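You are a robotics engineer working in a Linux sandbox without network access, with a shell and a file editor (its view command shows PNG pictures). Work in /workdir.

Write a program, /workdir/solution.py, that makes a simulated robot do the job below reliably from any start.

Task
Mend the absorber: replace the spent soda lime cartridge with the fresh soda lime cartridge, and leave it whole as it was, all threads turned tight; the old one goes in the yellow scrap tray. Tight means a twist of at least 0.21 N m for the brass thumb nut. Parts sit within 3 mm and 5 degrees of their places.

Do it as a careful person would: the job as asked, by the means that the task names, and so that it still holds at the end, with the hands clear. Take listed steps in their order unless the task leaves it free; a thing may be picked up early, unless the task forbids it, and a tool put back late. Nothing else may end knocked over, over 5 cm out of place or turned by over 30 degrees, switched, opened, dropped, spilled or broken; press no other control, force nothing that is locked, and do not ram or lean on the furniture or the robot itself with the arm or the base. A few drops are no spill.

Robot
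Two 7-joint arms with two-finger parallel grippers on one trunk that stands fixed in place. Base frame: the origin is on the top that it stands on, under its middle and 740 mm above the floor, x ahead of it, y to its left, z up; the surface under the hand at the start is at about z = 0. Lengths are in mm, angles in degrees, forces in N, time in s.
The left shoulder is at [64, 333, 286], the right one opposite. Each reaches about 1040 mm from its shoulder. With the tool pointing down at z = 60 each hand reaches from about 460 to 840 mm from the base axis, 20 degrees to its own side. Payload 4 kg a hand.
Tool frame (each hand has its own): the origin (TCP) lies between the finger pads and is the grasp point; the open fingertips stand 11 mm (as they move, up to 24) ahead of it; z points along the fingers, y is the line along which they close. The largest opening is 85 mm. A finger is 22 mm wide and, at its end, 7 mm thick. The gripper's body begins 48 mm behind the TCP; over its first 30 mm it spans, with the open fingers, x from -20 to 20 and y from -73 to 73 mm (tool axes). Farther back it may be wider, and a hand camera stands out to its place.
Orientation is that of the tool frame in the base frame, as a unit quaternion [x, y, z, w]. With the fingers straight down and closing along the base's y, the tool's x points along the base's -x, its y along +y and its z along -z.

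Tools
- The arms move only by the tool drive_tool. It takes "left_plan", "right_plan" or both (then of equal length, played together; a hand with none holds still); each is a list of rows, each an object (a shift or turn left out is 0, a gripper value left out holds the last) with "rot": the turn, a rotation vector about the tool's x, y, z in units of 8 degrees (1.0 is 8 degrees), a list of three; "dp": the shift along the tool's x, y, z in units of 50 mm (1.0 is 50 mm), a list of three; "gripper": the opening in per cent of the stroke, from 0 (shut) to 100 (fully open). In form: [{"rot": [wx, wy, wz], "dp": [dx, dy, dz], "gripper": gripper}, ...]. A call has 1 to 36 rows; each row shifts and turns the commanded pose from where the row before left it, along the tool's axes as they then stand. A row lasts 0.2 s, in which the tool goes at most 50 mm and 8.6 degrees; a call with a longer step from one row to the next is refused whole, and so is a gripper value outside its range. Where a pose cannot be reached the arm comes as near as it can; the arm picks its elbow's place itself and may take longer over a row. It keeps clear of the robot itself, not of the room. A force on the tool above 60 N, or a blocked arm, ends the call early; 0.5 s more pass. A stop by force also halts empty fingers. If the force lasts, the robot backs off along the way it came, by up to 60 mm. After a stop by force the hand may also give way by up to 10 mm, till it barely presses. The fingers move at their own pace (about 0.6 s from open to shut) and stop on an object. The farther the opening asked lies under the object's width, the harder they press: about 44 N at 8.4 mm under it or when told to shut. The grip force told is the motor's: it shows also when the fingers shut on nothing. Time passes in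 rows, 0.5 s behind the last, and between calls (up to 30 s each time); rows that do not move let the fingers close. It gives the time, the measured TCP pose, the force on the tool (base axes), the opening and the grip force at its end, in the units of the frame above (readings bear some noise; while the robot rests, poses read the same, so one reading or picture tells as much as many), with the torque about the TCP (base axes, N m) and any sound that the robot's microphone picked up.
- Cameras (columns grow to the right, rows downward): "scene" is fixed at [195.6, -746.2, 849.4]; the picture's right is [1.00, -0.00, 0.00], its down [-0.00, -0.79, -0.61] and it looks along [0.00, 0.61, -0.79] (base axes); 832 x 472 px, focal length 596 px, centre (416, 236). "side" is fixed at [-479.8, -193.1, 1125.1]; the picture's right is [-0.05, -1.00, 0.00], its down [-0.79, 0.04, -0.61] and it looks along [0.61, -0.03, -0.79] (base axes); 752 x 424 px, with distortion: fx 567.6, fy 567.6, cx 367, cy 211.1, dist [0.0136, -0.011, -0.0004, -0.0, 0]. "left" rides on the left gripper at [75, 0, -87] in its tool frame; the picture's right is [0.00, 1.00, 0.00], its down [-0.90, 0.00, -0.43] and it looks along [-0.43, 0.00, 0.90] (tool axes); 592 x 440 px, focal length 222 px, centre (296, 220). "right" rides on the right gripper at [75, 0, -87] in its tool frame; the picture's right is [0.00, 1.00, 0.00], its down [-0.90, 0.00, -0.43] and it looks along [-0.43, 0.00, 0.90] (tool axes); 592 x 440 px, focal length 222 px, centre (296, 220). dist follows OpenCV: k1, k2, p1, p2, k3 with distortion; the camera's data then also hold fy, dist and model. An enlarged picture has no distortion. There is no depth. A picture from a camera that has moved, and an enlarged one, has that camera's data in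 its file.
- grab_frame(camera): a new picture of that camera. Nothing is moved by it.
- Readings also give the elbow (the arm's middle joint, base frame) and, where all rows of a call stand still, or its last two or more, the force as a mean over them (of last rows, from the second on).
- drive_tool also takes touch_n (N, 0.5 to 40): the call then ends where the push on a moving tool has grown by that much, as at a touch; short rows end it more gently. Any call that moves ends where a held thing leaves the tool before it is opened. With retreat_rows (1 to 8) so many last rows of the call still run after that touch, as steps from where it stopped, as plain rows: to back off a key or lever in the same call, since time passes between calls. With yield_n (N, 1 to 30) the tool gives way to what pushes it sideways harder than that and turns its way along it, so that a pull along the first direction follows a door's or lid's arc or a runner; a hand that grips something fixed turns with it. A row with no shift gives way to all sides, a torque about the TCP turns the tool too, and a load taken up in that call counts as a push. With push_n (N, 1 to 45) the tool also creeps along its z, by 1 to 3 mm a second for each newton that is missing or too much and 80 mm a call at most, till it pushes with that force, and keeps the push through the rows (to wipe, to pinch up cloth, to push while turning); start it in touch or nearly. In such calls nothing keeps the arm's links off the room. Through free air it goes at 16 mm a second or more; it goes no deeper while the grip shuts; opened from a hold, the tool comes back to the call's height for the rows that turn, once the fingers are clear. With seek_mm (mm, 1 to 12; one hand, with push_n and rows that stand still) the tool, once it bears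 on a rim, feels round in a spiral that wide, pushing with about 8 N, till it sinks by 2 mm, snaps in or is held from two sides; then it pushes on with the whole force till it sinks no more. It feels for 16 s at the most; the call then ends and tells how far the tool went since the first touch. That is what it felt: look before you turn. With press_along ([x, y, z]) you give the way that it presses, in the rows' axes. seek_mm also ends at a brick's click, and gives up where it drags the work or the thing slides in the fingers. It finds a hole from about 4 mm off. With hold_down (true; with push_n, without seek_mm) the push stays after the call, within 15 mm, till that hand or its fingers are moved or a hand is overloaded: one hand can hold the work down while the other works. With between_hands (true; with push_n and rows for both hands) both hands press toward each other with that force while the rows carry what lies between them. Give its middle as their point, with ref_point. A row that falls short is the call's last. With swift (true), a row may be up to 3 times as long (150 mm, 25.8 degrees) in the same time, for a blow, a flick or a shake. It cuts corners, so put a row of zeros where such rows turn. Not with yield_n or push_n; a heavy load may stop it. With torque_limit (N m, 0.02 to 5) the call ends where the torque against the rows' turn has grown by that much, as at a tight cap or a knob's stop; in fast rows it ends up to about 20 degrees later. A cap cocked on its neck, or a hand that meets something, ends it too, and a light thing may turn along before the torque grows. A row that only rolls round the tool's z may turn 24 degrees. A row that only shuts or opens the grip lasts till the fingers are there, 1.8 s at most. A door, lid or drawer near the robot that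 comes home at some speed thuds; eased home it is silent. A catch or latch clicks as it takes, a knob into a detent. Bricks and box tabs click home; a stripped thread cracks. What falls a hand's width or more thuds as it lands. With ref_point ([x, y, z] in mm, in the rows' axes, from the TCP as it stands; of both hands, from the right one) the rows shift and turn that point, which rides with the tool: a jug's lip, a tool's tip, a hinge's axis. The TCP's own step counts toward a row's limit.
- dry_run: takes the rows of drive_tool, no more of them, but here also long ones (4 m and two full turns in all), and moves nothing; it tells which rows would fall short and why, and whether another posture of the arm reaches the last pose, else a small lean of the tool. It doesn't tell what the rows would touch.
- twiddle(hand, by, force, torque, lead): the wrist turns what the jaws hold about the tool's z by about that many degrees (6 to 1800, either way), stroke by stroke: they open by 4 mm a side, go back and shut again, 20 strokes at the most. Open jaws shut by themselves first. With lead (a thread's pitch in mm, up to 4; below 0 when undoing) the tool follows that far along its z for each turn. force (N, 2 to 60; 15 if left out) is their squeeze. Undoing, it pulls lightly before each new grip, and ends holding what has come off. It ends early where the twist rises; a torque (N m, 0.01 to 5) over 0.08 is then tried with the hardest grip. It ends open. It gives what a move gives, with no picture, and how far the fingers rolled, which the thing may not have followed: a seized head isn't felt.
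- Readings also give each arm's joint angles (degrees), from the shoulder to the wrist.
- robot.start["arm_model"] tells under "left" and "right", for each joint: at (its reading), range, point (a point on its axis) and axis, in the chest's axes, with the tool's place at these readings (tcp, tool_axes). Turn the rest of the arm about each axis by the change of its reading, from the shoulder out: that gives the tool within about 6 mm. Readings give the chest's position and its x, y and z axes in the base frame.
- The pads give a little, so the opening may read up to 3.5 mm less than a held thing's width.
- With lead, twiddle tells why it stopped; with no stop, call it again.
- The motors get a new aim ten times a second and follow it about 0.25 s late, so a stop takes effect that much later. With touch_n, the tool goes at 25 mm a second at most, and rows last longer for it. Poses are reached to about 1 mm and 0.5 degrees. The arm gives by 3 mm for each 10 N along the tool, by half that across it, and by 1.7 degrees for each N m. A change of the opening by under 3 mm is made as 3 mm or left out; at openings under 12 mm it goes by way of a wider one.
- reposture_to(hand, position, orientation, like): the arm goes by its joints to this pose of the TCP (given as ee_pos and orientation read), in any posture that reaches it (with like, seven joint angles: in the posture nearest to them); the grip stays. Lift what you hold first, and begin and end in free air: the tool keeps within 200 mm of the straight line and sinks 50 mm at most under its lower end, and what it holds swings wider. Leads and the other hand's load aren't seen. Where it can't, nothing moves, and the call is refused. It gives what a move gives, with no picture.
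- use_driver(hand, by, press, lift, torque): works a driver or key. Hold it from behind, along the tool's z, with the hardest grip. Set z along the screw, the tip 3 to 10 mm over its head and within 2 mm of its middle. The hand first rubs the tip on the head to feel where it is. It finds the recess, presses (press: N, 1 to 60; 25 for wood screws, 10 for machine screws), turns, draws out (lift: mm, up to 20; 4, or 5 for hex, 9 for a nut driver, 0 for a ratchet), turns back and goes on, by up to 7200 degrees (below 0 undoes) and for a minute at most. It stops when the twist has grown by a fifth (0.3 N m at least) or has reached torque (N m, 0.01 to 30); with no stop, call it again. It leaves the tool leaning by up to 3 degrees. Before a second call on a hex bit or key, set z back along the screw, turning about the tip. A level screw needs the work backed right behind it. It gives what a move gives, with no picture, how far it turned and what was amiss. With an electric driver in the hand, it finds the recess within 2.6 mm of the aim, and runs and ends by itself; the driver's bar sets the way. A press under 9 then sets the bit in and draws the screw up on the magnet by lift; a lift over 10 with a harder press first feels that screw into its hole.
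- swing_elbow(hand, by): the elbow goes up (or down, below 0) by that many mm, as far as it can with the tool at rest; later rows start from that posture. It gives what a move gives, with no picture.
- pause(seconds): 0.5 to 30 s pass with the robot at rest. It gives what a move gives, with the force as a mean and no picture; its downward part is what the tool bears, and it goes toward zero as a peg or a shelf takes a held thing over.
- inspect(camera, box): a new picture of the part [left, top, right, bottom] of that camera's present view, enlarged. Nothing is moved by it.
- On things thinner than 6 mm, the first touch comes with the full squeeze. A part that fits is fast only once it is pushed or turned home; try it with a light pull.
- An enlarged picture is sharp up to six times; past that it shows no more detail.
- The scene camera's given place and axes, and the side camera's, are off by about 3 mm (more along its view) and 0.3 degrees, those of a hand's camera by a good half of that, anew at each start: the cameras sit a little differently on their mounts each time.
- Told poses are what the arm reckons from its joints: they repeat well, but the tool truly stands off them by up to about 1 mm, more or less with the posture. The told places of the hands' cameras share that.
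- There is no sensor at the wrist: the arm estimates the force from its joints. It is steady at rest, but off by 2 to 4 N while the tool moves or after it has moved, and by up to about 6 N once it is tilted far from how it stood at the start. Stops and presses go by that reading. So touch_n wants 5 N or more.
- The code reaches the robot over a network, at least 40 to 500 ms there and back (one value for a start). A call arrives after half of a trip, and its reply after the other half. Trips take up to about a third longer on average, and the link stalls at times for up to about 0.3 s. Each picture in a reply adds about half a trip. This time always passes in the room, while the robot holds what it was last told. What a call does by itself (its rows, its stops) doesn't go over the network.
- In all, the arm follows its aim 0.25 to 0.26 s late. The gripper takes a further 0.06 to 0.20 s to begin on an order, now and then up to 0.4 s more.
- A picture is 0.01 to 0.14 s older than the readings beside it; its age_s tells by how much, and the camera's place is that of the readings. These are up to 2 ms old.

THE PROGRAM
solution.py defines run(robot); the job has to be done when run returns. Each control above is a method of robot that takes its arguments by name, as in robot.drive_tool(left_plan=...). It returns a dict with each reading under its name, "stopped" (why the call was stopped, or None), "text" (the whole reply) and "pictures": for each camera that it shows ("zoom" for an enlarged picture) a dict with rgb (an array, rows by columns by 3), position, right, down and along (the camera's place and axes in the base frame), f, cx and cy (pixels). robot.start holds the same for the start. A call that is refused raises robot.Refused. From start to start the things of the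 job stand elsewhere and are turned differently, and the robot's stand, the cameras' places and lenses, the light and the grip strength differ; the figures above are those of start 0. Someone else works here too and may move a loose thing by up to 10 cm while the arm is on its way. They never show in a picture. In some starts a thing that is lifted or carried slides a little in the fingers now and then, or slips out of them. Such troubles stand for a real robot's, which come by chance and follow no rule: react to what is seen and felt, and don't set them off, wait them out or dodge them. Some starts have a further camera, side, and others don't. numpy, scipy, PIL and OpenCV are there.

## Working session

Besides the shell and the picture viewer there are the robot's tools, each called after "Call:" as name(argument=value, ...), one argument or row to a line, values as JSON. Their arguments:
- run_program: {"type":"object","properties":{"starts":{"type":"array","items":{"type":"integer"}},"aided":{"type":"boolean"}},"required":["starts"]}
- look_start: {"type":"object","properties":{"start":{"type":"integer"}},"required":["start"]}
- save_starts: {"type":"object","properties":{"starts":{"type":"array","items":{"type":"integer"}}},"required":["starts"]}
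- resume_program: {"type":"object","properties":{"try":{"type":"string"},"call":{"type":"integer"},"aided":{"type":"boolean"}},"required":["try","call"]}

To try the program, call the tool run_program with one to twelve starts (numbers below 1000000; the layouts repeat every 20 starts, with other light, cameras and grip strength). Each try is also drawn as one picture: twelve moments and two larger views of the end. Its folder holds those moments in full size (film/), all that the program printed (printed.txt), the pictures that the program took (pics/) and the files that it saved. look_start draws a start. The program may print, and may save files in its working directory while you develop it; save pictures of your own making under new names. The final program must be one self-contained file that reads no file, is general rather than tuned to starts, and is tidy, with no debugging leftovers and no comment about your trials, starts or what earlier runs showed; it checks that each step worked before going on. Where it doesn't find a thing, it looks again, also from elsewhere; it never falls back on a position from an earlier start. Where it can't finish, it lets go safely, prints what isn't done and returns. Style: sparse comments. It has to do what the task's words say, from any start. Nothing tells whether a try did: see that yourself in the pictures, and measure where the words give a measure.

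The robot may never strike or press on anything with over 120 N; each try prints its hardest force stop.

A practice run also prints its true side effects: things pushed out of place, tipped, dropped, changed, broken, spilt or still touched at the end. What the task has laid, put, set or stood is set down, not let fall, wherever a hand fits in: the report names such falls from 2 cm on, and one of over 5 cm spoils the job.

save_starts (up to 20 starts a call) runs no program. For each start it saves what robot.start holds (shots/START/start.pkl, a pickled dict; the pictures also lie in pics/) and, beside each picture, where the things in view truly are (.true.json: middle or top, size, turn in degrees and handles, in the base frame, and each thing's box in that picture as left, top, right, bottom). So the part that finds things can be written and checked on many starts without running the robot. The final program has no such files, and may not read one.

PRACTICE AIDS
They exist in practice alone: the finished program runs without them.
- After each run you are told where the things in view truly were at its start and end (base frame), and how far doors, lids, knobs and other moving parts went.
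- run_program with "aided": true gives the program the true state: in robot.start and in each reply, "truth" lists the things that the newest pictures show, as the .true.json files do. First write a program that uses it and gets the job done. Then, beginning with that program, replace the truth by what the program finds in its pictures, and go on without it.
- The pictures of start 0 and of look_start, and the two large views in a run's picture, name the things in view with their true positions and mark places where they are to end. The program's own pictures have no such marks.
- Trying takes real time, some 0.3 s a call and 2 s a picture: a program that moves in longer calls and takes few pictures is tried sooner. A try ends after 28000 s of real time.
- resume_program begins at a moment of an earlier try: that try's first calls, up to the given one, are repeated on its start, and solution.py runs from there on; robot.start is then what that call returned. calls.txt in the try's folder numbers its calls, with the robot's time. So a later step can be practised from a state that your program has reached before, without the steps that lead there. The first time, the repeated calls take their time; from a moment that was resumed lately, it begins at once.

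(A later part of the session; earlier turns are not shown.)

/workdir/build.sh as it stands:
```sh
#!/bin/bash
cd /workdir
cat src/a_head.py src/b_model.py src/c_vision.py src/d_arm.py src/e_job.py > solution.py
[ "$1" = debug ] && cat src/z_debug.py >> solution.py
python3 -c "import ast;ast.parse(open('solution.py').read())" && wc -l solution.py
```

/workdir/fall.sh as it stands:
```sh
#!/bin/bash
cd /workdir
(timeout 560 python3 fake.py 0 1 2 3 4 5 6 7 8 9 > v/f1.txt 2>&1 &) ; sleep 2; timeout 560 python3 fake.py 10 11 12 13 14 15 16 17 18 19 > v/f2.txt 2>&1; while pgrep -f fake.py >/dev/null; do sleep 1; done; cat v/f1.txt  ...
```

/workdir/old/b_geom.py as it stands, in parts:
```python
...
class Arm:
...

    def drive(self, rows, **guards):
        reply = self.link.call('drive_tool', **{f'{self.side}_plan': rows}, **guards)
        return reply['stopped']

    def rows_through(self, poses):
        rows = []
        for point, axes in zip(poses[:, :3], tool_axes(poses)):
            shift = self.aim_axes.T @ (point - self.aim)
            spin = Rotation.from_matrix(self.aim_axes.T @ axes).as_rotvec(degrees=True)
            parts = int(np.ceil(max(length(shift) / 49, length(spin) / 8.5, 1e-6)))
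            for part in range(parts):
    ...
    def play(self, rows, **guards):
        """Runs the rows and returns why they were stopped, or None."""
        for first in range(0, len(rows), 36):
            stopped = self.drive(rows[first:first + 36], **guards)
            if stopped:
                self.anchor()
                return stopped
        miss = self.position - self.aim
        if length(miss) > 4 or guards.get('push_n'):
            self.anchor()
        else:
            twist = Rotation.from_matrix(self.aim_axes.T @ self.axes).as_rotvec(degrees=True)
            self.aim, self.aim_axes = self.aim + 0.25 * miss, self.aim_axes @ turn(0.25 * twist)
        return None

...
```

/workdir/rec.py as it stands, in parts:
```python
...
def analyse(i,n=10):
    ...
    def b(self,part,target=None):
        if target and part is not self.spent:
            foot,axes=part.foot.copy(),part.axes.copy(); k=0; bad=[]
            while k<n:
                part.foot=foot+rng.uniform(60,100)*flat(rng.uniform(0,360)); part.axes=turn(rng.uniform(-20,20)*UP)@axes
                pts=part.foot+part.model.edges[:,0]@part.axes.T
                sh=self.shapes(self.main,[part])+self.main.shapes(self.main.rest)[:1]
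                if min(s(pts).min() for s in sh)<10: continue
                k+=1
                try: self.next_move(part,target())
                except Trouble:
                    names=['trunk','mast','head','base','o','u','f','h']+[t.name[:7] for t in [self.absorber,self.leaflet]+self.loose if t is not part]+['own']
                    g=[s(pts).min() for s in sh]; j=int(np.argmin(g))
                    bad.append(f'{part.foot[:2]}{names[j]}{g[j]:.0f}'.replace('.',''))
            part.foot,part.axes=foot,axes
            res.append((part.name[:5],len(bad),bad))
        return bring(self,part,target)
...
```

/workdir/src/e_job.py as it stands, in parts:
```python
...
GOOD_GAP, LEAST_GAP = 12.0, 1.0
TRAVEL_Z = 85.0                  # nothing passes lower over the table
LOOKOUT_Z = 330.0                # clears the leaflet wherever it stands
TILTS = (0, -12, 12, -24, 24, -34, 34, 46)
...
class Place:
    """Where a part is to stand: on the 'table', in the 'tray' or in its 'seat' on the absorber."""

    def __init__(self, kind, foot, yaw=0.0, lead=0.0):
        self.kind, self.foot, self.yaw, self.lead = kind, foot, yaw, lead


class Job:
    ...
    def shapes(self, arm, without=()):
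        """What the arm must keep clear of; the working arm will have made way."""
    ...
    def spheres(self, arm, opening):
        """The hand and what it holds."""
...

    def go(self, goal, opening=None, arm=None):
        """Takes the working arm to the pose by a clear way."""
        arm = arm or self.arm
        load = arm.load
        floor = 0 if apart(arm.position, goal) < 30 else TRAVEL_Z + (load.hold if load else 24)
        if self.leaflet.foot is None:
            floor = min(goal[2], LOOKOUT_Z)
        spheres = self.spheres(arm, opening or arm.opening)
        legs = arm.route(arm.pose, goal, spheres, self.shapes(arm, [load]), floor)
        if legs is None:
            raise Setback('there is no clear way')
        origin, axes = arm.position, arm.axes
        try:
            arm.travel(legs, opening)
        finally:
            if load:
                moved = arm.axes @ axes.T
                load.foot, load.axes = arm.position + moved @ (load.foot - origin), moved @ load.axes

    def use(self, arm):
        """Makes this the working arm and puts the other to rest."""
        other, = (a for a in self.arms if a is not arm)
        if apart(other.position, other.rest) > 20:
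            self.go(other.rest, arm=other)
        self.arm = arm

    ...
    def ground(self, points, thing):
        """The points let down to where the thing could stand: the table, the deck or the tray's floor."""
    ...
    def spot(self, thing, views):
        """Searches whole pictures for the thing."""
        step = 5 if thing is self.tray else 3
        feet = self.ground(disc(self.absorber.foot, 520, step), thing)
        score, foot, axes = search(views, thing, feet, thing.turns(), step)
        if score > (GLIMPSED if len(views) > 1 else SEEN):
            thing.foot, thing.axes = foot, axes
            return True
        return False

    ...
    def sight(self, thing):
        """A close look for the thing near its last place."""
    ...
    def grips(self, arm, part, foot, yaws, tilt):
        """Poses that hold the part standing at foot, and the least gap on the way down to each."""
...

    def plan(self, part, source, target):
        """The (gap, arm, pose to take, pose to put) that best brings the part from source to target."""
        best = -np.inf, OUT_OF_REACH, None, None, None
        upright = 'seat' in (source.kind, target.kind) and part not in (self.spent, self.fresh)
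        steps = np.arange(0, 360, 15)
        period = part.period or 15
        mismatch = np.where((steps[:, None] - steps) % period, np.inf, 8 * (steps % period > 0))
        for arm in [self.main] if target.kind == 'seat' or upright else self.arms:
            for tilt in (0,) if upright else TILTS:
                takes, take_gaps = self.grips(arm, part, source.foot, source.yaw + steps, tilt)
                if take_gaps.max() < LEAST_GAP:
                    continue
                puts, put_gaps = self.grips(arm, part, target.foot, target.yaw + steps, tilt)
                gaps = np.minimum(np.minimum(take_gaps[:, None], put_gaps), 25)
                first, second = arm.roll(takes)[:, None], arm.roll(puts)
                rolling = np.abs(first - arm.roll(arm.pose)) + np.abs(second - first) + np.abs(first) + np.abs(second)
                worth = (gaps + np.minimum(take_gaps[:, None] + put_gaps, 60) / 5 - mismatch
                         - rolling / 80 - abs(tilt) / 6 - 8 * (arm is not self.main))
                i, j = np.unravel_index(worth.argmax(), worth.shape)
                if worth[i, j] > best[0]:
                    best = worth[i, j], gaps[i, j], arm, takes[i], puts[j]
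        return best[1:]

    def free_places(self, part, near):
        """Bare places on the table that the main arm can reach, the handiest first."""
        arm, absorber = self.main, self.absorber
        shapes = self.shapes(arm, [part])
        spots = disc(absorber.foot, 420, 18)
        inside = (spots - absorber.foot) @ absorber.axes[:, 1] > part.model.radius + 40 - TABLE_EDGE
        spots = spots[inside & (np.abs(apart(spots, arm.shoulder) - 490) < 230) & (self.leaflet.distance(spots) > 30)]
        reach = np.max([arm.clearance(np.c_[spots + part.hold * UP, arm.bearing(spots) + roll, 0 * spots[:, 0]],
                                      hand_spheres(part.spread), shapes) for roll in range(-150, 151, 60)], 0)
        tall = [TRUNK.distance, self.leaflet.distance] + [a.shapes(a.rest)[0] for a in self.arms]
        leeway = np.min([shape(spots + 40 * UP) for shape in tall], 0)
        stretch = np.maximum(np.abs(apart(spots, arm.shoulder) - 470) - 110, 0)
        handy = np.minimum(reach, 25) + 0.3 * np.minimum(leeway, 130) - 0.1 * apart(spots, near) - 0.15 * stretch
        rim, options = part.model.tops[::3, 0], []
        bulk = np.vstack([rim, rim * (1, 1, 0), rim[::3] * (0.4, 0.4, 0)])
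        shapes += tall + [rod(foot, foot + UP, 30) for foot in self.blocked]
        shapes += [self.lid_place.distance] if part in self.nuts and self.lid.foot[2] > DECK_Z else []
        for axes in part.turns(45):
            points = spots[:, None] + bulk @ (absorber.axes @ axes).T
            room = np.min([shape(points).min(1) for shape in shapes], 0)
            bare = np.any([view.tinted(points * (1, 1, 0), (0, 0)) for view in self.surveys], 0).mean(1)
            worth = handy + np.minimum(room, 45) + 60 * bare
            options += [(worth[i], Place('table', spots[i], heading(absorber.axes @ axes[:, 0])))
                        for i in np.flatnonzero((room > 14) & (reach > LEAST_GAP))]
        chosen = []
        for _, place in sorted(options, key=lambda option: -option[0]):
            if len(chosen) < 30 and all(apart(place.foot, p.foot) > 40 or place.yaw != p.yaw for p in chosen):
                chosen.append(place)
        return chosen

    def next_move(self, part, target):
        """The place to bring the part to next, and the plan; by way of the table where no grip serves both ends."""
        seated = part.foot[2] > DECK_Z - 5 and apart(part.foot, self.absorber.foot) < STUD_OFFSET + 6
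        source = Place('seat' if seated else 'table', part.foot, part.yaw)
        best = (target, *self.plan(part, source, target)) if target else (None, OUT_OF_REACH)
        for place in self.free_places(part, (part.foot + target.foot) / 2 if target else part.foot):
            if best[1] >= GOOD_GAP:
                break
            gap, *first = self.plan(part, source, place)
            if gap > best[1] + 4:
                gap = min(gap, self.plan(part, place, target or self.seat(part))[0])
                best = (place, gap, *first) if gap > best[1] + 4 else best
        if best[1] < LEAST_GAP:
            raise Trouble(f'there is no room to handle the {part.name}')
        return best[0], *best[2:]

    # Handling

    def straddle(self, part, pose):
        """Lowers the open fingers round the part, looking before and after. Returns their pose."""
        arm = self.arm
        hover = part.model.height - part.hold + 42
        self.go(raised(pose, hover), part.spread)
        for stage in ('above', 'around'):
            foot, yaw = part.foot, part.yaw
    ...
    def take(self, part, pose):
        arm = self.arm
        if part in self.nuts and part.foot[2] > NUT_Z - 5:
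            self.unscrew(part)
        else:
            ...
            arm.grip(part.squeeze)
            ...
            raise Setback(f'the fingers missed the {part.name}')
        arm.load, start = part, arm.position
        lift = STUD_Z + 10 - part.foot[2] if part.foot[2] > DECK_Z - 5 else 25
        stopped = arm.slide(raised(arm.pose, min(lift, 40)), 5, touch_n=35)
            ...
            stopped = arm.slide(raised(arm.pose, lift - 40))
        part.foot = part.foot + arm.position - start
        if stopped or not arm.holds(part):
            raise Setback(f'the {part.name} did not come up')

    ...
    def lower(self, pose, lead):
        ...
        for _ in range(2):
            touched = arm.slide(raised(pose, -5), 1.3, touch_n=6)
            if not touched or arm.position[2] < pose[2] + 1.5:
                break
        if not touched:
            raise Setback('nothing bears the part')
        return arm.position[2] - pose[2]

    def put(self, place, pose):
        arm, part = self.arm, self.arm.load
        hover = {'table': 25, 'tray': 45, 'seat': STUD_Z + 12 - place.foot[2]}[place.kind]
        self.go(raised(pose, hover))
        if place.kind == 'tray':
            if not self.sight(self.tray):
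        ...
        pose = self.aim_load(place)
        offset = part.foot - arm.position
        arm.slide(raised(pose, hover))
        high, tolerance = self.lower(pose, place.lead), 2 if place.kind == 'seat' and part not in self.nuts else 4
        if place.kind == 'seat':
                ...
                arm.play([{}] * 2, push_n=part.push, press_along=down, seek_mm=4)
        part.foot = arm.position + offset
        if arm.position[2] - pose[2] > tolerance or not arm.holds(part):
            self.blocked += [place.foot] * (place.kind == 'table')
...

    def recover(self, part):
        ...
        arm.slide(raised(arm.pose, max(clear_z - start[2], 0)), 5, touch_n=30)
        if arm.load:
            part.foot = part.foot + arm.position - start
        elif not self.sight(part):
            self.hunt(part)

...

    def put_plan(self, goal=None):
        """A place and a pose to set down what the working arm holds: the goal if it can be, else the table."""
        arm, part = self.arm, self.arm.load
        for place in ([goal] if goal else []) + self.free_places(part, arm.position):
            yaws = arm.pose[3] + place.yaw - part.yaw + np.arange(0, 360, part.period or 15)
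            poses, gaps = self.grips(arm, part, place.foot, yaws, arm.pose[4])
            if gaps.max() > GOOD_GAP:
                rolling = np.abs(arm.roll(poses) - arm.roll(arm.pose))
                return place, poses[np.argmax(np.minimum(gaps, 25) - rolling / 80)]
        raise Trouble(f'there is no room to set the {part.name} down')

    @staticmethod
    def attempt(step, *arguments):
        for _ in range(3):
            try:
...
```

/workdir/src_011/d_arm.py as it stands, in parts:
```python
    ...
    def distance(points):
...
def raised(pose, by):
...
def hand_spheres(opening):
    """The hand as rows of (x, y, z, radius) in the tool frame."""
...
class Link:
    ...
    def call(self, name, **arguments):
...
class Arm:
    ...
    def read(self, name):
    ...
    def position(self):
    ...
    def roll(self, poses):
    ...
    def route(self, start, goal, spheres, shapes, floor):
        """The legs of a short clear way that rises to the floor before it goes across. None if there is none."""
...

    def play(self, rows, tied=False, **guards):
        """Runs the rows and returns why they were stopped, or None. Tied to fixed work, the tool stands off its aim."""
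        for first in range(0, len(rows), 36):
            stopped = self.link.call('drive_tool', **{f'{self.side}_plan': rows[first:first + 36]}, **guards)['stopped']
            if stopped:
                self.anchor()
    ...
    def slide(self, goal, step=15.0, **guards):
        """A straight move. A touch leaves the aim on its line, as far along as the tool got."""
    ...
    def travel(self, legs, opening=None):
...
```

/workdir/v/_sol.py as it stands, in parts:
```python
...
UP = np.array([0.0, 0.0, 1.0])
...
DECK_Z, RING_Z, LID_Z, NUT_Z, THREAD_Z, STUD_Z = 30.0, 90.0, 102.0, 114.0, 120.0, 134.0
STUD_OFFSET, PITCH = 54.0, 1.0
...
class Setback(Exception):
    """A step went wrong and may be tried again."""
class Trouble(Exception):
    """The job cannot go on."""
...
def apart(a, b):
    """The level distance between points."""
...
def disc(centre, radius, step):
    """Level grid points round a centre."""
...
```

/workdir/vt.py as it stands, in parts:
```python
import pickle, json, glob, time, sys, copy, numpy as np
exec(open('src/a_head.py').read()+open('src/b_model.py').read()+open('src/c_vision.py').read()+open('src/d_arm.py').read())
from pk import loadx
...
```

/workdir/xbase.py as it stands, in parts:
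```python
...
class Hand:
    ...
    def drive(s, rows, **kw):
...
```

```bash
cd /workdir && pkill -f rec.py; python3 - <<'EOF'
def sub(s,a,b):
    assert s.count(a)==1,(s.count(a),a); return s.replace(a,b)
s=open('src/d_arm.py').read()
s=sub(s,'''    def play(self, rows, tied=False, **guards):''','''    def drive(self, rows, **guards):
        """One call of the robot; the load's place goes along with the tool."""
        origin, axes = self.position, self.axes
        stopped = self.link.call('drive_tool', **{f'{self.side}_plan': rows}, **guards)['stopped']
        if self.load:
            moved = self.axes @ axes.T
            self.load.foot, self.load.axes = self.position + moved @ (self.load.foot - origin), moved @ self.load.axes
        return stopped

    def play(self, rows, tied=False, **guards):''')
s=sub(s,'''            stopped = self.link.call('drive_tool', **{f'{self.side}_plan': rows[first:first + 36]}, **guards)['stopped']
''','''            stopped = self.drive(rows[first:first + 36], **guards)
''')
open('src/d_arm.py','w').write(s)

s=open('src/e_job.py').read()
s=sub(s,'''        origin, axes = arm.position, arm.axes
        try:
            arm.travel(legs, opening)
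        finally:
            if load:
                moved = arm.axes @ axes.T
                load.foot, load.axes = arm.position + moved @ (load.foot - origin), moved @ load.axes
''','''        arm.travel(legs, opening)
''')
s=sub(s,'''        self.kind, self.foot, self.yaw, self.lead = kind, foot, yaw, lead
''','''        self.kind, self.foot, self.yaw, self.lead = kind, foot, yaw, lead
        self.hover = {'table': 25, 'tray': 45, 'seat': STUD_Z + 12 - foot[2]}[kind]
''')
s=sub(s,'''    """Where a part is to stand: on the 'table', in the 'tray' or in its 'seat' on the absorber."""
''','''    """Where a part stands: on the 'table', in the 'tray' or in its 'seat' on the absorber.

    lead is the height over which the seat guides it, hover the height at which it is clear.
    """
''')
a=s.index("    def plan(self, part, source, target):"); b=s.index("    def free_places")
s=s[:a]+'''    def plan(self, part, source, target, least):
        """The (gap, arm, pose to take, pose to put) that best moves the part; None if no gap exceeds the least."""
        upright = 'seat' in (source.kind, target.kind) and part not in (self.spent, self.fresh)
        steps, period, options = np.arange(0, 360, 15), part.period or 15, []
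        mismatch = np.where((steps[:, None] - steps) % period, np.inf, 8 * (steps % period > 0))
        for arm in [self.main] if target.kind == 'seat' or upright else self.arms:
            for tilt in (0,) if upright else TILTS:
                takes, take_gaps = self.grips(arm, part, source.foot, source.yaw + steps, tilt)
                if take_gaps.max() <= least:
                    continue
                puts, put_gaps = self.grips(arm, part, target.foot, target.yaw + steps, tilt)
                gaps = np.minimum(np.minimum(take_gaps[:, None], put_gaps), 25)
                first, second = arm.roll(takes)[:, None], arm.roll(puts)
                rolling = np.abs(first - arm.roll(arm.pose)) + np.abs(second - first) + np.abs(first) + np.abs(second)
                worth = (gaps + np.minimum(take_gaps[:, None] + put_gaps, 60) / 5 - mismatch
                         - rolling / 80 - abs(tilt) / 6 - 8 * (arm is not self.main))
                i, j = np.unravel_index(worth.argmax(), worth.shape)
                if gaps[i, j] > least and np.isfinite(worth[i, j]):
                    options.append((worth[i, j], gaps[i, j], arm, takes[i], puts[j]))
        for _, gap, arm, take, put in sorted(options, key=lambda option: -option[0])[:3]:
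            ends = raised(take, source.hover), raised(put, target.hover)
            if arm.route(*ends, hand_spheres(part.width), self.shapes(arm, [part]), TRAVEL_Z + part.hold):
                return gap, arm, take, put
        return None

'''+s[b:]
s=sub(s,'''        spots = spots[inside & (np.abs(apart(spots, arm.shoulder) - 490) < 230) & (self.leaflet.distance(spots) > 30)]
''','''        inside &= (spots[:, 0] > -30) & (np.abs(apart(spots, arm.shoulder) - 490) < 230)
        spots = spots[inside & (self.leaflet.distance(spots) > 30)]
''')
a=s.index("    def next_move"); b=s.index("    # Handling")
s=s[:a]+'''    def place_of(self, part):
        seated = part.foot[2] > DECK_Z - 5 and apart(part.foot, self.absorber.foot) < STUD_OFFSET + 6
        return Place('seat' if seated else 'table', part.foot, part.yaw)

    def next_move(self, part, target):
        """The next (place, arm, pose to take, pose to put); by way of the table where no grip serves both ends."""
        source = self.place_of(part)
        direct = target and self.plan(part, source, target, LEAST_GAP)
        gap, move = (direct[0], (target, *direct[1:])) if direct else (LEAST_GAP - 3, None)
        for place in self.free_places(part, (part.foot + target.foot) / 2 if target else part.foot):
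            if gap >= GOOD_GAP:
                break
            there = self.plan(part, source, place, gap + 3)
            onward = there and self.plan(part, place, target or self.seat(part), gap + 3)
            if onward:
                gap, move = min(there[0], onward[0]), (place, *there[1:])
        if move is None:
            raise Trouble(f'there is no room to handle the {part.name}')
        return move

'''+s[b:]
s=sub(s,'''        arm.load, start = part, arm.position
''','''        arm.load = part
''')
s=sub(s,'''        part.foot = part.foot + arm.position - start
        if stopped or''','''        if stopped or''')
s=sub(s,'''            touched = arm.slide(raised(pose, -5), 1.3, touch_n=6)
            if not touched or arm.position[2] < pose[2] + 1.5:
                break
        if not touched:
            raise Setback('nothing bears the part')
        return arm.position[2] - pose[2]
''','''            touched = arm.slide(raised(pose, -7), 1.3, tied=True, touch_n=6)
            if not touched or arm.position[2] < pose[2] + 1.5:
                break
        if not touched:
            arm.slide(arm.pose, tied=True)
        if arm.position[2] < pose[2] - 5.5:
            raise Setback('nothing bears the part')
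        return arm.position[2] - pose[2]
''')
s=sub(s,'''        hover = {'table': 25, 'tray': 45, 'seat': STUD_Z + 12 - place.foot[2]}[place.kind]
        self.go(raised(pose, hover))
''','''        self.go(raised(pose, place.hover))
''')
s=sub(s,'''        offset = part.foot - arm.position
        arm.slide(raised(pose, hover))
''','''        arm.slide(raised(pose, place.hover))
''')
s=sub(s,'''        part.foot = arm.position + offset
''','')
s=sub(s,'''        if arm.load:
            part.foot = part.foot + arm.position - start
        elif not self.sight(part):
''','''        if arm.load is None and not self.sight(part):
''')
a=s.index("    def put_plan"); b=s.index("    @staticmethod\n    def attempt")
s=s[:a]+'''    def put_plan(self, goal=None):
        """A place and a pose to set down what the working arm holds: the goal if it can be, else the table."""
        arm, part = self.arm, self.arm.load
        places = ([goal] if goal else []) + self.free_places(part, arm.position)
        for least in (GOOD_GAP, LEAST_GAP):
            for place in places:
                yaws = arm.pose[3] + place.yaw - part.yaw + np.arange(0, 360, part.period or 15)
                poses, gaps = self.grips(arm, part, place.foot, yaws, arm.pose[4])
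                pose = poses[np.argmax(np.minimum(gaps, 25) - np.abs(arm.roll(poses) - arm.roll(arm.pose)) / 80)]
                if gaps.max() > least and self.way(arm, raised(pose, place.hover)):
                    return place, pose
        raise Trouble(f'there is no room to set the {part.name} down')

'''+s[b:]
a=s.index("    def go(self"); b=s.index("    def use(self")
s=s[:a]+'''    def way(self, arm, goal, opening=None):
        load = arm.load
        floor = 0 if apart(arm.position, goal) < 30 else TRAVEL_Z + (load.hold if load else 24)
        if self.leaflet.foot is None:
            floor = min(goal[2], LOOKOUT_Z)
        return arm.route(arm.pose, goal, self.spheres(arm, opening or arm.opening), self.shapes(arm, [load]), floor)

    def go(self, goal, opening=None, arm=None):
        """Takes the working arm to the pose by a clear way."""
        arm = arm or self.arm
        legs = self.way(arm, goal, opening)
        if legs is None:
            raise Setback('there is no clear way')
        arm.travel(legs, opening)

'''+s[b:]
s=sub(s,'''        feet = self.ground(disc(self.absorber.foot, 520, step), thing)
''','''        feet = self.ground(disc(self.absorber.foot, 520, step), thing)
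        if thing in [self.ring, self.lid] + self.nuts:
            seat = self.seat(thing)
            feet = np.vstack([feet] + [disc(seat.foot + z * UP, 9, step) for z in (0, seat.lead)])
''')
open('src/e_job.py','w').write(s)
EOF
./fall.sh | cut -c1-150 | awk 'NR%2==1{printf "%s %s %s | ", $1,$2,$6} NR%2==0{print}' | cut -c1-170; grep -n "def put" -A32 src/e_job.py | head -40
```

```text
0 ok 13 |     thumL>ta-140 -38 thumL>ta140 89 clamL>ta 89 -115 sealL>ta140 -38 spenL>trt12 fresL>set-12   h100
1 ok 14 |     thumL>ta153 -76 thumL>ta229 -76 clamL>ta 25 -127 sealL>ta 204 -153 spenL>tr fresL>set-12   h100
2 ok 16 |     thumL>ta-162 90 thumL>ta -90 -108 clamL>ta-180 -36 sealL>ta-252 72 spenL>trt12 fresL>se   h100
3 ok 14 |     thumL>ta-13 165 thumL>ta165 -89 clamL>ta191 140 sealL>ta 51 178 spenL>tr fresL>set12   h100
4 ok 14 |     thumL>ta140 -89 thumL>ta153 102 clamL>ta -25 -127 sealL>ta -0 178 spenR>tr fresL>set-12   h100
5 ok 14 |     thumL>ta 64 -115 thumL>ta153 0 clamL>ta191 89 sealL>ta267 165 spenL>trt12 fresL>se   h100
6 ok 14 |     thumL>ta-115 -115 thumL>ta153 102 clamL>ta 115 -115 sealL>ta-153 -25 spenL>trt12 fresL>se   h100
7 ok 17 |     thumL>ta-180 54 thumL>ta-252 54 clamL>ta -18 -126 sealL>ta-180 126 spenL>ta-234 -18 spenL>trt24 fresL>se   h100
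8 ok 14 |     thumL>ta-162 72 thumL>ta162 -18 clamL>ta 18 -126 sealL>ta-360 216 spenR>trt-12 fresL>set-12   h100
9 ok 16 |     thumL>ta 38 -115 thumL>ta153 102 clamL>ta-115 -115 sealL>ta 127 -127 spenR>trt-12 fresL>se   h100
10 ok 15 |     thumL>ta 64 -115 thumL>ta-153 102 clamL>ta-153 -76 sealL>ta 0 -102 spenR>trt-12 fresL>se   h100
11 ok 15 |     thumR>ta -51 -102 thumR>ta165 64 clamR>ta 140 -115 sealR>ta140 165 spenL>tr fresR>set-12  thumR>se thumR>se h100
12 ok 14 |     thumL>ta-162 90 thumL>ta-216 144 clamL>ta 18 -126 sealL>ta-126 162 spenL>tr fresL>set-12   h100
13 ok 17 |     h80 thumL>ta-153 127 thumL>ta115 165 clamL>ta178 76 sealL>ta216 242 spenL>ta216 344 spenR>trt-12 fresL>set-12  thumL>se h80 thumL>se h80 h100
14 ok 14 |     thumL>ta178 51 thumL>ta140 -64 clamL>ta 25 -127 sealL>ta255 76 spenL>tr fresL>set-12   h100
15 ok 14 |     thumL>ta153 -51 thumL>ta 204 -102 clamL>ta 25 -127 sealL>ta255 -51 spenL>tr fresL>set-12   h100
16 ok 14 |     thumL>ta165 115 thumL>ta -0 178 clamL>ta 25 -127 sealL>ta 204 -127 spenL>tr fresL>set-12   h100
17 ok 16 |     thumL>ta-180 36 thumL>ta-162 108 clamL>ta -18 -126 sealL>ta-252 90 spenR>trt-12 fresL>se   h100
18 ok 15 |     thumL>ta 38 -115 thumL>ta 115 -115 clamL>ta-115 -115 sealL>ta165 89 spenR>trt-12 fresL>set-12   h100
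19 ok 17 |     thumR>ta -64 -115 thumR>ta165 64 clamR>ta 140 -115 sealR>ta178 -25 spenL>tr fresR>se  thumR>se thumR>se h100
433:    def put(self, place, pose):
434-        arm, part = self.arm, self.arm.load
435-        self.go(raised(pose, place.hover))
436-        if place.kind == 'tray':
437-            if not self.sight(self.tray):
438-                self.hunt(self.tray)
439-                raise Setback('the tray has moved')
440-            place = Place('tray', at_height(self.tray.foot, TRAY_FLOOR_Z))
441-        pose = self.aim_load(place)
442-        arm.slide(raised(pose, place.hover))
443-        high, tolerance = self.lower(pose, place.lead), 2 if place.kind == 'seat' and part not in self.nuts else 4
444-        if place.kind == 'seat':
445-            down = (-arm.axes[2]).tolist()
446-            if high < place.lead - 2.5 and part not in self.nuts:
447-                arm.play([{}] * 5, push_n=part.push, press_along=down)
448-            if arm.position[2] - pose[2] > tolerance:
449-                arm.play([{}] * 2, push_n=part.push, press_along=down, seek_mm=4)
450-        if arm.position[2] - pose[2] > tolerance or not arm.holds(part):
451-            self.blocked += [place.foot] * (place.kind == 'table')
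452-            raise Setback(f'the {part.name} does not go down')
453-        arm.grip(part.spread)
454-        arm.load = None
455-        part.foot, part.axes = place.foot.copy(), turn(part.yaw * UP)
456-        arm.slide(raised(arm.pose, part.model.height - part.hold + 42), 10)
457-        if not self.sight(part) or (place.kind == 'seat' and length(part.foot - place.foot) > tolerance + 1):
458-            raise Setback(f'the {part.name} is not where it was put')
459-
460-    def recover(self, part):
461-        """After a setback: clears the hand from the work and finds the part again."""
462-        arm = self.arm
463-        if arm.load and not arm.holds(arm.load):
464-            arm.load = None
465-        if arm.load is None:
--
492:    def put_plan(self, goal=None):
493-        """A place and a pose to set down what the working arm holds: the goal if it can be, else the table."""
494-        arm, part = self.arm, self.arm.load
495-        places = ([goal] if goal else []) + self.free_places(part, arm.position)
496-        for least in (GOOD_GAP, LEAST_GAP):
497-            for place in places:
```

```bash
cd /workdir && ./build.sh debug; sed -i 's/^                if min(s(pts).min() for s in sh)<10: continue/                tries+=1\n                if tries>400: break\n                if min(s(pts).min() for s in sh)<10: continue/; s/k=0; bad=\[\]/k=0; bad=[]; tries=0/' rec.py; (timeout 2400 python3 rec.py 3 15 7 1 4 19 > v/r1.txt 2>&1 &); sleep 3
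```

```text
1434 solution.py
```

Call:
run_program(
  starts=[47,53,55,61,65,69,70,74,76,77,78,83],
  aided=true,
)

```text
start 47: the program ran to its end; ended at 898 s after 377 calls; force stops 0; side effects: none; picture: runs/013_start47/film.png
truly, at the start (base frame, mm): fresh soda lime cartridge middle [235.0, -33.0, 34.0], turned 120.0 degrees; seal ring middle [263.0, -180.0, 96.0], turned -90.0 degrees; clamp lid middle [263.0, -180.0, 116.0], turned -90.0 degrees; brass thumb nut middle [263.0, -126.0, 121.0], turned -90.0 degrees; brass thumb nut middle [263.0, -234.0, 121.0], turned -90.0 degrees; spent soda lime cartridge middle [263.0, -180.0, 64.0], turned -90.0 degrees; yellow scrap tray top [210.0, -429.0, 4.0], turned -70.0 degrees; leaflet middle [531.0, -51.0, 133.0], turned -90.0 degrees; scrap tray middle [210.0, -429.0, 15.0], turned -70.0 degrees
truly, at the end (base frame, mm): fresh soda lime cartridge middle [263.0, -181.0, 64.0], turned 165.0 degrees; seal ring middle [264.0, -181.0, 96.0], turned -104.0 degrees; clamp lid middle [263.0, -181.0, 116.0], turned -90.0 degrees; brass thumb nut middle [263.0, -126.0, 122.0], turned 3.0 degrees; brass thumb nut middle [263.0, -234.0, 121.0], turned 33.0 degrees; spent soda lime cartridge middle [213.0, -429.0, 38.0], turned 45.0 degrees; yellow scrap tray top [210.0, -429.0, 4.0], turned -70.0 degrees; scrap tray middle [210.0, -429.0, 15.0], turned -70.0 degrees; leaflet middle [531.0, -51.0, 133.0], turned -90.0 degrees
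cpu 32

start 53: the program ran to its end; ended at 910 s after 379 calls; force stops 0; side effects: none; picture: runs/013_start53/film.png
truly, at the start (base frame, mm): fresh soda lime cartridge middle [60.0, -84.0, 34.0], turned -48.0 degrees; seal ring middle [172.0, -224.0, 96.0], turned -45.0 degrees; clamp lid middle [172.0, -224.0, 116.0], turned -45.0 degrees; brass thumb nut middle [134.0, -186.0, 121.0], turned -45.0 degrees; brass thumb nut middle [210.0, -262.0, 121.0], turned -45.0 degrees; spent soda lime cartridge middle [172.0, -224.0, 64.0], turned -45.0 degrees; yellow scrap tray top [266.0, -442.0, 4.0], turned -12.0 degrees; leaflet middle [312.0, 30.0, 133.0], turned -39.0 degrees; scrap tray middle [266.0, -442.0, 15.0], turned -12.0 degrees; leaflet middle [603.0, 207.0, 133.0], turned 135.0 degrees
truly, at the end (base frame, mm): fresh soda lime cartridge middle [172.0, -224.0, 64.0], turned -34.0 degrees; seal ring middle [171.0, -224.0, 96.0], turned -61.0 degrees; clamp lid middle [172.0, -224.0, 116.0], turned -45.0 degrees; brass thumb nut middle [134.0, -186.0, 122.0], turned -9.0 degrees; brass thumb nut middle [210.0, -262.0, 121.0], turned 9.0 degrees; spent soda lime cartridge middle [266.0, -442.0, 38.0], turned -45.0 degrees; yellow scrap tray top [266.0, -442.0, 4.0], turned -12.0 degrees; scrap tray middle [266.0, -442.0, 15.0], turned -12.0 degrees; leaflet middle [312.0, 30.0, 133.0], turned -39.0 degrees
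cpu 30

start 55: the program ran to its end; ended at 929 s after 364 calls; force stops 0; side effects: none; picture: runs/013_start55/film.png
truly, at the start (base frame, mm): fresh soda lime cartridge middle [178.0, 121.0, 34.0], turned 136.0 degrees; seal ring middle [172.0, -83.0, 96.0], turned -45.0 degrees; clamp lid middle [172.0, -83.0, 116.0], turned -45.0 degrees; brass thumb nut middle [134.0, -45.0, 121.0], turned -45.0 degrees; brass thumb nut middle [210.0, -121.0, 121.0], turned -45.0 degrees; spent soda lime cartridge middle [172.0, -83.0, 64.0], turned -45.0 degrees; yellow scrap tray top [398.0, -214.0, 4.0], turned -41.0 degrees; leaflet middle [412.0, 106.0, 133.0], turned -48.0 degrees; scrap tray middle [398.0, -214.0, 15.0], turned -41.0 degrees; leaflet middle [603.0, 349.0, 133.0], turned 135.0 degrees
truly, at the end (base frame, mm): fresh soda lime cartridge middle [172.0, -83.0, 64.0], turned 136.0 degrees; seal ring middle [172.0, -84.0, 96.0], turned -44.0 degrees; clamp lid middle [173.0, -83.0, 116.0], turned 135.0 degrees; brass thumb nut middle [134.0, -45.0, 122.0], turned -36.0 degrees; brass thumb nut middle [210.0, -121.0, 121.0], turned -133.0 degrees; spent soda lime cartridge middle [398.0, -216.0, 38.0], turned -30.0 degrees; yellow scrap tray top [398.0, -214.0, 4.0], turned -41.0 degrees; scrap tray middle [398.0, -214.0, 15.0], turned -41.0 degrees; leaflet middle [412.0, 106.0, 133.0], turned -48.0 degrees
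cpu 28

start 61: the program ran to its end; ended at 837 s after 360 calls; force stops 0; side effects: none; picture: runs/013_start61/film.png
truly, at the start (base frame, mm): fresh soda lime cartridge middle [131.0, 117.0, 34.0], turned 43.0 degrees; seal ring middle [172.0, -83.0, 96.0], turned -45.0 degrees; clamp lid middle [172.0, -83.0, 116.0], turned -45.0 degrees; brass thumb nut middle [134.0, -45.0, 121.0], turned -45.0 degrees; brass thumb nut middle [210.0, -121.0, 121.0], turned -45.0 degrees; spent soda lime cartridge middle [172.0, -83.0, 64.0], turned -45.0 degrees; yellow scrap tray top [377.0, -224.0, 4.0], turned -50.0 degrees; leaflet middle [449.0, 35.0, 133.0], turned -63.0 degrees; scrap tray middle [377.0, -224.0, 15.0], turned -50.0 degrees
truly, at the end (base frame, mm): fresh soda lime cartridge middle [172.0, -83.0, 64.0], turned 27.0 degrees; seal ring middle [172.0, -84.0, 96.0], turned -14.0 degrees; clamp lid middle [172.0, -83.0, 116.0], turned -46.0 degrees; brass thumb nut middle [134.0, -45.0, 122.0], turned 97.0 degrees; brass thumb nut middle [210.0, -121.0, 121.0], turned 41.0 degrees; spent soda lime cartridge middle [376.0, -223.0, 38.0], turned -30.0 degrees; yellow scrap tray top [377.0, -224.0, 4.0], turned -50.0 degrees; leaflet middle [449.0, 35.0, 133.0], turned -63.0 degrees; scrap tray middle [377.0, -224.0, 15.0], turned -50.0 degrees
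fresh cartridge: the fresh cartridge is not where it was
cpu 29

start 65: the program ran to its end; ended at 467 s after 234 calls; force stops 0; side effects: abs spent was dropped, not set down; picture: runs/013_start65/film.png
truly, at the start (base frame, mm): fresh soda lime cartridge middle [108.0, -175.0, 34.0], turned -123.0 degrees; seal ring middle [207.0, -118.0, 96.0], turned -45.0 degrees; clamp lid middle [207.0, -118.0, 116.0], turned -45.0 degrees; brass thumb nut middle [169.0, -80.0, 121.0], turned -45.0 degrees; brass thumb nut middle [245.0, -156.0, 121.0], turned -45.0 degrees; spent soda lime cartridge middle [207.0, -118.0, 64.0], turned -45.0 degrees; yellow scrap tray top [290.0, -341.0, 4.0], turned -81.0 degrees; leaflet middle [408.0, 58.0, 133.0], turned -36.0 degrees; scrap tray middle [290.0, -341.0, 15.0], turned -81.0 degrees; leaflet middle [639.0, 313.0, 133.0], turned 135.0 degrees
truly, at the end (base frame, mm): fresh soda lime cartridge middle [108.0, -175.0, 34.0], turned -123.0 degrees; seal ring middle [189.0, -352.0, 6.0], turned 30.0 degrees; clamp lid middle [405.0, -208.0, 15.0], turned -90.0 degrees; brass thumb nut middle [171.0, -246.0, 8.0], turned 96.0 degrees; brass thumb nut middle [315.0, -227.0, 8.0], turned 52.0 degrees; spent soda lime cartridge middle [219.0, -122.0, 63.0], turned -101.0 degrees; yellow scrap tray top [290.0, -341.0, 4.0], turned -81.0 degrees; leaflet middle [408.0, 58.0, 133.0], turned -36.0 degrees; scrap tray middle [290.0, -341.0, 15.0], turned -81.0 degrees
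spent cartridge: the spent cartridge did not come up
spent cartridge: the spent cartridge is not where it was
spent cartridge: the spent cartridge is not where it was
spent cartridge: the spent cartridge is not where it was
spent cartridge: the spent cartridge is not where it was
spent cartridge: the spent cartridge is not where it was
spent cartridge: the spent cartridge is not where it was
spent cartridge: the spent cartridge is not where it was
Stopped: the spent cartridge could not be brought to its place. Not done: put the spent cartridge in the tray; seat the fresh cartridge; put the seal ring back; put the lid back; run the first nut down; run the second nut down; tighten the second nut; tighten the first nut; check the second nut
cpu 34

start 69: the program ran to its end; ended at 617 s after 270 calls; force stops 0; side effects: abs nut0 on the floor; picture: runs/013_start69/film.png
truly, at the start (base frame, mm): fresh soda lime cartridge middle [259.0, 29.0, 34.0], turned 148.0 degrees; seal ring middle [243.0, -153.0, 96.0], turned -45.0 degrees; clamp lid middle [243.0, -153.0, 116.0], turned -45.0 degrees; brass thumb nut middle [204.0, -115.0, 121.0], turned -45.0 degrees; brass thumb nut middle [281.0, -192.0, 121.0], turned -45.0 degrees; spent soda lime cartridge middle [243.0, -153.0, 64.0], turned -45.0 degrees; yellow scrap tray top [414.0, -355.0, 4.0], turned -38.0 degrees; leaflet middle [447.0, 72.0, 133.0], turned -44.0 degrees; scrap tray middle [414.0, -355.0, 15.0], turned -38.0 degrees; leaflet middle [674.0, 278.0, 133.0], turned 135.0 degrees
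truly, at the end (base frame, mm): fresh soda lime cartridge middle [242.0, -153.0, 64.0], turned 147.0 degrees; seal ring middle [243.0, -153.0, 96.0], turned -49.0 degrees; clamp lid middle [243.0, -154.0, 117.0], turned -45.0 degrees; brass thumb nut middle [-1492.0, -341.0, -726.0], turned 24.0 degrees; brass thumb nut middle [424.0, -210.0, 8.0], turned 60.0 degrees; spent soda lime cartridge middle [413.0, -355.0, 38.0], turned -90.0 degrees; yellow scrap tray top [414.0, -355.0, 4.0], turned -38.0 degrees; scrap tray middle [414.0, -355.0, 15.0], turned -38.0 degrees; leaflet middle [447.0, 72.0, 133.0], turned -44.0 degrees
thumb nut: stopped in row 6 (left hand): the held thing left the tool; the commanded pose is now the measured one
thumb nut: the thumb nut is not where it was
Stopped: the thumb nut was not found. Not done: run the first nut down; run the second nut down; tighten the second nut; tighten the first nut; check the second nut
cpu 34

start 70: the program ran to its end; ended at 1084 s after 384 calls; force stops 0; side effects: none; picture: runs/013_start70/film.png
truly, at the start (base frame, mm): fresh soda lime cartridge middle [135.0, -67.0, 34.0], turned 11.0 degrees; seal ring middle [243.0, -224.0, 96.0], turned -45.0 degrees; clamp lid middle [243.0, -224.0, 116.0], turned -45.0 degrees; brass thumb nut middle [204.0, -186.0, 121.0], turned -45.0 degrees; brass thumb nut middle [281.0, -262.0, 121.0], turned -45.0 degrees; spent soda lime cartridge middle [243.0, -224.0, 64.0], turned -45.0 degrees; yellow scrap tray top [359.0, -470.0, 4.0], turned -45.0 degrees; leaflet middle [349.0, 6.0, 133.0], turned -44.0 degrees; leaflet middle [674.0, 207.0, 133.0], turned 135.0 degrees; scrap tray middle [359.0, -470.0, 15.0], turned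 -45.0 degrees
truly, at the end (base frame, mm): fresh soda lime cartridge middle [243.0, -224.0, 64.0], turned 8.0 degrees; seal ring middle [243.0, -224.0, 96.0], turned -31.0 degrees; clamp lid middle [243.0, -224.0, 116.0], turned -45.0 degrees; brass thumb nut middle [204.0, -186.0, 122.0], turned 118.0 degrees; brass thumb nut middle [281.0, -262.0, 121.0], turned -122.0 degrees; spent soda lime cartridge middle [358.0, -470.0, 38.0], turned -90.0 degrees; yellow scrap tray top [359.0, -470.0, 4.0], turned -45.0 degrees; leaflet middle [349.0, 6.0, 133.0], turned -44.0 degrees; scrap tray middle [359.0, -470.0, 15.0], turned -45.0 degrees
thumb nut: the thumb nut did not come up
spent cartridge: the arm fell short
cpu 43

start 74: the program ran to its end; ended at 919 s after 362 calls; force stops 0; side effects: none; picture: runs/013_start74/film.png
truly, at the start (base frame, mm): fresh soda lime cartridge middle [117.0, 122.0, 34.0], turned -176.0 degrees; seal ring middle [172.0, -83.0, 96.0], turned -45.0 degrees; clamp lid middle [172.0, -83.0, 116.0], turned -45.0 degrees; brass thumb nut middle [134.0, -45.0, 121.0], turned -45.0 degrees; brass thumb nut middle [210.0, -121.0, 121.0], turned -45.0 degrees; spent soda lime cartridge middle [172.0, -83.0, 64.0], turned -45.0 degrees; yellow scrap tray top [316.0, -299.0, 4.0], turned -35.0 degrees; leaflet middle [414.0, 55.0, 133.0], turned -44.0 degrees; scrap tray middle [316.0, -299.0, 15.0], turned -35.0 degrees
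truly, at the end (base frame, mm): fresh soda lime cartridge middle [172.0, -84.0, 64.0], turned -161.0 degrees; seal ring middle [172.0, -84.0, 96.0], turned -60.0 degrees; clamp lid middle [172.0, -83.0, 116.0], turned 135.0 degrees; brass thumb nut middle [134.0, -45.0, 122.0], turned 79.0 degrees; brass thumb nut middle [210.0, -121.0, 121.0], turned 56.0 degrees; spent soda lime cartridge middle [312.0, -298.0, 38.0], turned -45.0 degrees; yellow scrap tray top [316.0, -299.0, 4.0], turned -35.0 degrees; leaflet middle [414.0, 55.0, 133.0], turned -44.0 degrees; scrap tray middle [316.0, -299.0, 15.0], turned -35.0 degrees
cpu 27

start 76: the program ran to its end; ended at 869 s after 378 calls; force stops 0; side effects: none; picture: runs/013_start76/film.png
truly, at the start (base frame, mm): fresh soda lime cartridge middle [104.0, 115.0, 34.0], turned 160.0 degrees; seal ring middle [172.0, -83.0, 96.0], turned -45.0 degrees; clamp lid middle [172.0, -83.0, 116.0], turned -45.0 degrees; brass thumb nut middle [134.0, -45.0, 121.0], turned -45.0 degrees; brass thumb nut middle [210.0, -121.0, 121.0], turned -45.0 degrees; spent soda lime cartridge middle [172.0, -83.0, 64.0], turned -45.0 degrees; yellow scrap tray top [335.0, -230.0, 4.0], turned -32.0 degrees; leaflet middle [463.0, 95.0, 133.0], turned -49.0 degrees; scrap tray middle [335.0, -230.0, 15.0], turned -32.0 degrees; leaflet middle [603.0, 349.0, 133.0], turned 135.0 degrees
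truly, at the end (base frame, mm): fresh soda lime cartridge middle [172.0, -83.0, 64.0], turned 175.0 degrees; seal ring middle [173.0, -84.0, 96.0], turned -33.0 degrees; clamp lid middle [172.0, -82.0, 116.0], turned -45.0 degrees; brass thumb nut middle [134.0, -45.0, 122.0], turned 138.0 degrees; brass thumb nut middle [210.0, -121.0, 121.0], turned 34.0 degrees; spent soda lime cartridge middle [335.0, -228.0, 38.0], turned -32.0 degrees; yellow scrap tray top [335.0, -230.0, 4.0], turned -32.0 degrees; scrap tray middle [335.0, -230.0, 15.0], turned -32.0 degrees; leaflet middle [463.0, 95.0, 133.0], turned -49.0 degrees
seal ring: the seal ring is not where it was
cpu 31

start 77: the program ran to its end; ended at 956 s after 382 calls; force stops 0; side effects: none; picture: runs/013_start77/film.png
truly, at the start (base frame, mm): fresh soda lime cartridge middle [210.0, -45.0, 34.0], turned 140.0 degrees; seal ring middle [263.0, -180.0, 96.0], turned -90.0 degrees; clamp lid middle [263.0, -180.0, 116.0], turned -90.0 degrees; brass thumb nut middle [263.0, -126.0, 121.0], turned -90.0 degrees; brass thumb nut middle [263.0, -234.0, 121.0], turned -90.0 degrees; spent soda lime cartridge middle [263.0, -180.0, 64.0], turned -90.0 degrees; yellow scrap tray top [269.0, -432.0, 4.0], turned -113.0 degrees; scrap tray middle [269.0, -432.0, 15.0], turned -113.0 degrees; leaflet middle [557.0, -248.0, 133.0], turned -106.0 degrees
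truly, at the end (base frame, mm): fresh soda lime cartridge middle [264.0, -181.0, 64.0], turned 169.0 degrees; seal ring middle [264.0, -181.0, 96.0], turned -103.0 degrees; clamp lid middle [264.0, -181.0, 116.0], turned -90.0 degrees; brass thumb nut middle [263.0, -126.0, 122.0], turned -9.0 degrees; brass thumb nut middle [263.0, -234.0, 121.0], turned -151.0 degrees; spent soda lime cartridge middle [267.0, -432.0, 38.0], turned -167.0 degrees; yellow scrap tray top [269.0, -432.0, 4.0], turned -113.0 degrees; scrap tray middle [269.0, -432.0, 15.0], turned -113.0 degrees; leaflet middle [557.0, -248.0, 133.0], turned -106.0 degrees
seal ring: the seal ring is not where it was
cpu 30

start 78: the program ran to its end; ended at 573 s after 262 calls; force stops 0; side effects: none; picture: runs/013_start78/film.png
truly, at the start (base frame, mm): fresh soda lime cartridge middle [145.0, 38.0, 34.0], turned -43.0 degrees; seal ring middle [243.0, -153.0, 96.0], turned -45.0 degrees; clamp lid middle [243.0, -153.0, 116.0], turned -45.0 degrees; brass thumb nut middle [204.0, -115.0, 121.0], turned -45.0 degrees; brass thumb nut middle [281.0, -192.0, 121.0], turned -45.0 degrees; spent soda lime cartridge middle [243.0, -153.0, 64.0], turned -45.0 degrees; yellow scrap tray top [415.0, -369.0, 4.0], turned -45.0 degrees; leaflet middle [436.0, 85.0, 133.0], turned -61.0 degrees; scrap tray middle [415.0, -369.0, 15.0], turned -45.0 degrees
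truly, at the end (base frame, mm): fresh soda lime cartridge middle [243.0, -154.0, 64.0], turned -59.0 degrees; seal ring middle [243.0, -155.0, 96.0], turned -60.0 degrees; clamp lid middle [242.0, -154.0, 117.0], turned -45.0 degrees; brass thumb nut middle [123.0, -247.0, 14.0], turned 73.0 degrees; brass thumb nut middle [243.0, -317.0, 8.0], turned -91.0 degrees; spent soda lime cartridge middle [415.0, -371.0, 38.0], turned -90.0 degrees; yellow scrap tray top [415.0, -369.0, 4.0], turned -45.0 degrees; scrap tray middle [415.0, -369.0, 15.0], turned -45.0 degrees; leaflet middle [436.0, 85.0, 133.0], turned -61.0 degrees
thumb nut: stopped in row 7 (left hand): the held thing left the tool; the commanded pose is now the measured one
thumb nut: the thumb nut is not where it was
Stopped: there is no room to handle the thumb nut. Not done: run the first nut down; run the second nut down; tighten the second nut; tighten the first nut; check the second nut
cpu 38

start 83: the program ran to its end; ended at 881 s after 360 calls; force stops 0; side effects: none; picture: runs/013_start83/film.png
truly, at the start (base frame, mm): fresh soda lime cartridge middle [23.0, -126.0, 34.0], turned -30.0 degrees; seal ring middle [136.0, -118.0, 96.0], turned -45.0 degrees; clamp lid middle [136.0, -118.0, 116.0], turned -45.0 degrees; brass thumb nut middle [98.0, -80.0, 121.0], turned -45.0 degrees; brass thumb nut middle [175.0, -156.0, 121.0], turned -45.0 degrees; spent soda lime cartridge middle [136.0, -118.0, 64.0], turned -45.0 degrees; yellow scrap tray top [299.0, -253.0, 4.0], turned -48.0 degrees; leaflet middle [408.0, 39.0, 133.0], turned -54.0 degrees
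truly, at the end (base frame, mm): fresh soda lime cartridge middle [137.0, -119.0, 64.0], turned 90.0 degrees; seal ring middle [137.0, -119.0, 96.0], turned -47.0 degrees; clamp lid middle [136.0, -119.0, 116.0], turned -45.0 degrees; brass thumb nut middle [98.0, -80.0, 122.0], turned 108.0 degrees; brass thumb nut middle [175.0, -156.0, 121.0], turned -26.0 degrees; spent soda lime cartridge middle [302.0, -255.0, 38.0], turned -30.0 degrees; yellow scrap tray top [299.0, -253.0, 4.0], turned -48.0 degrees; scrap tray middle [299.0, -253.0, 15.0], turned -48.0 degrees; leaflet middle [408.0, 39.0, 133.0], turned -54.0 degrees
cpu 28
```

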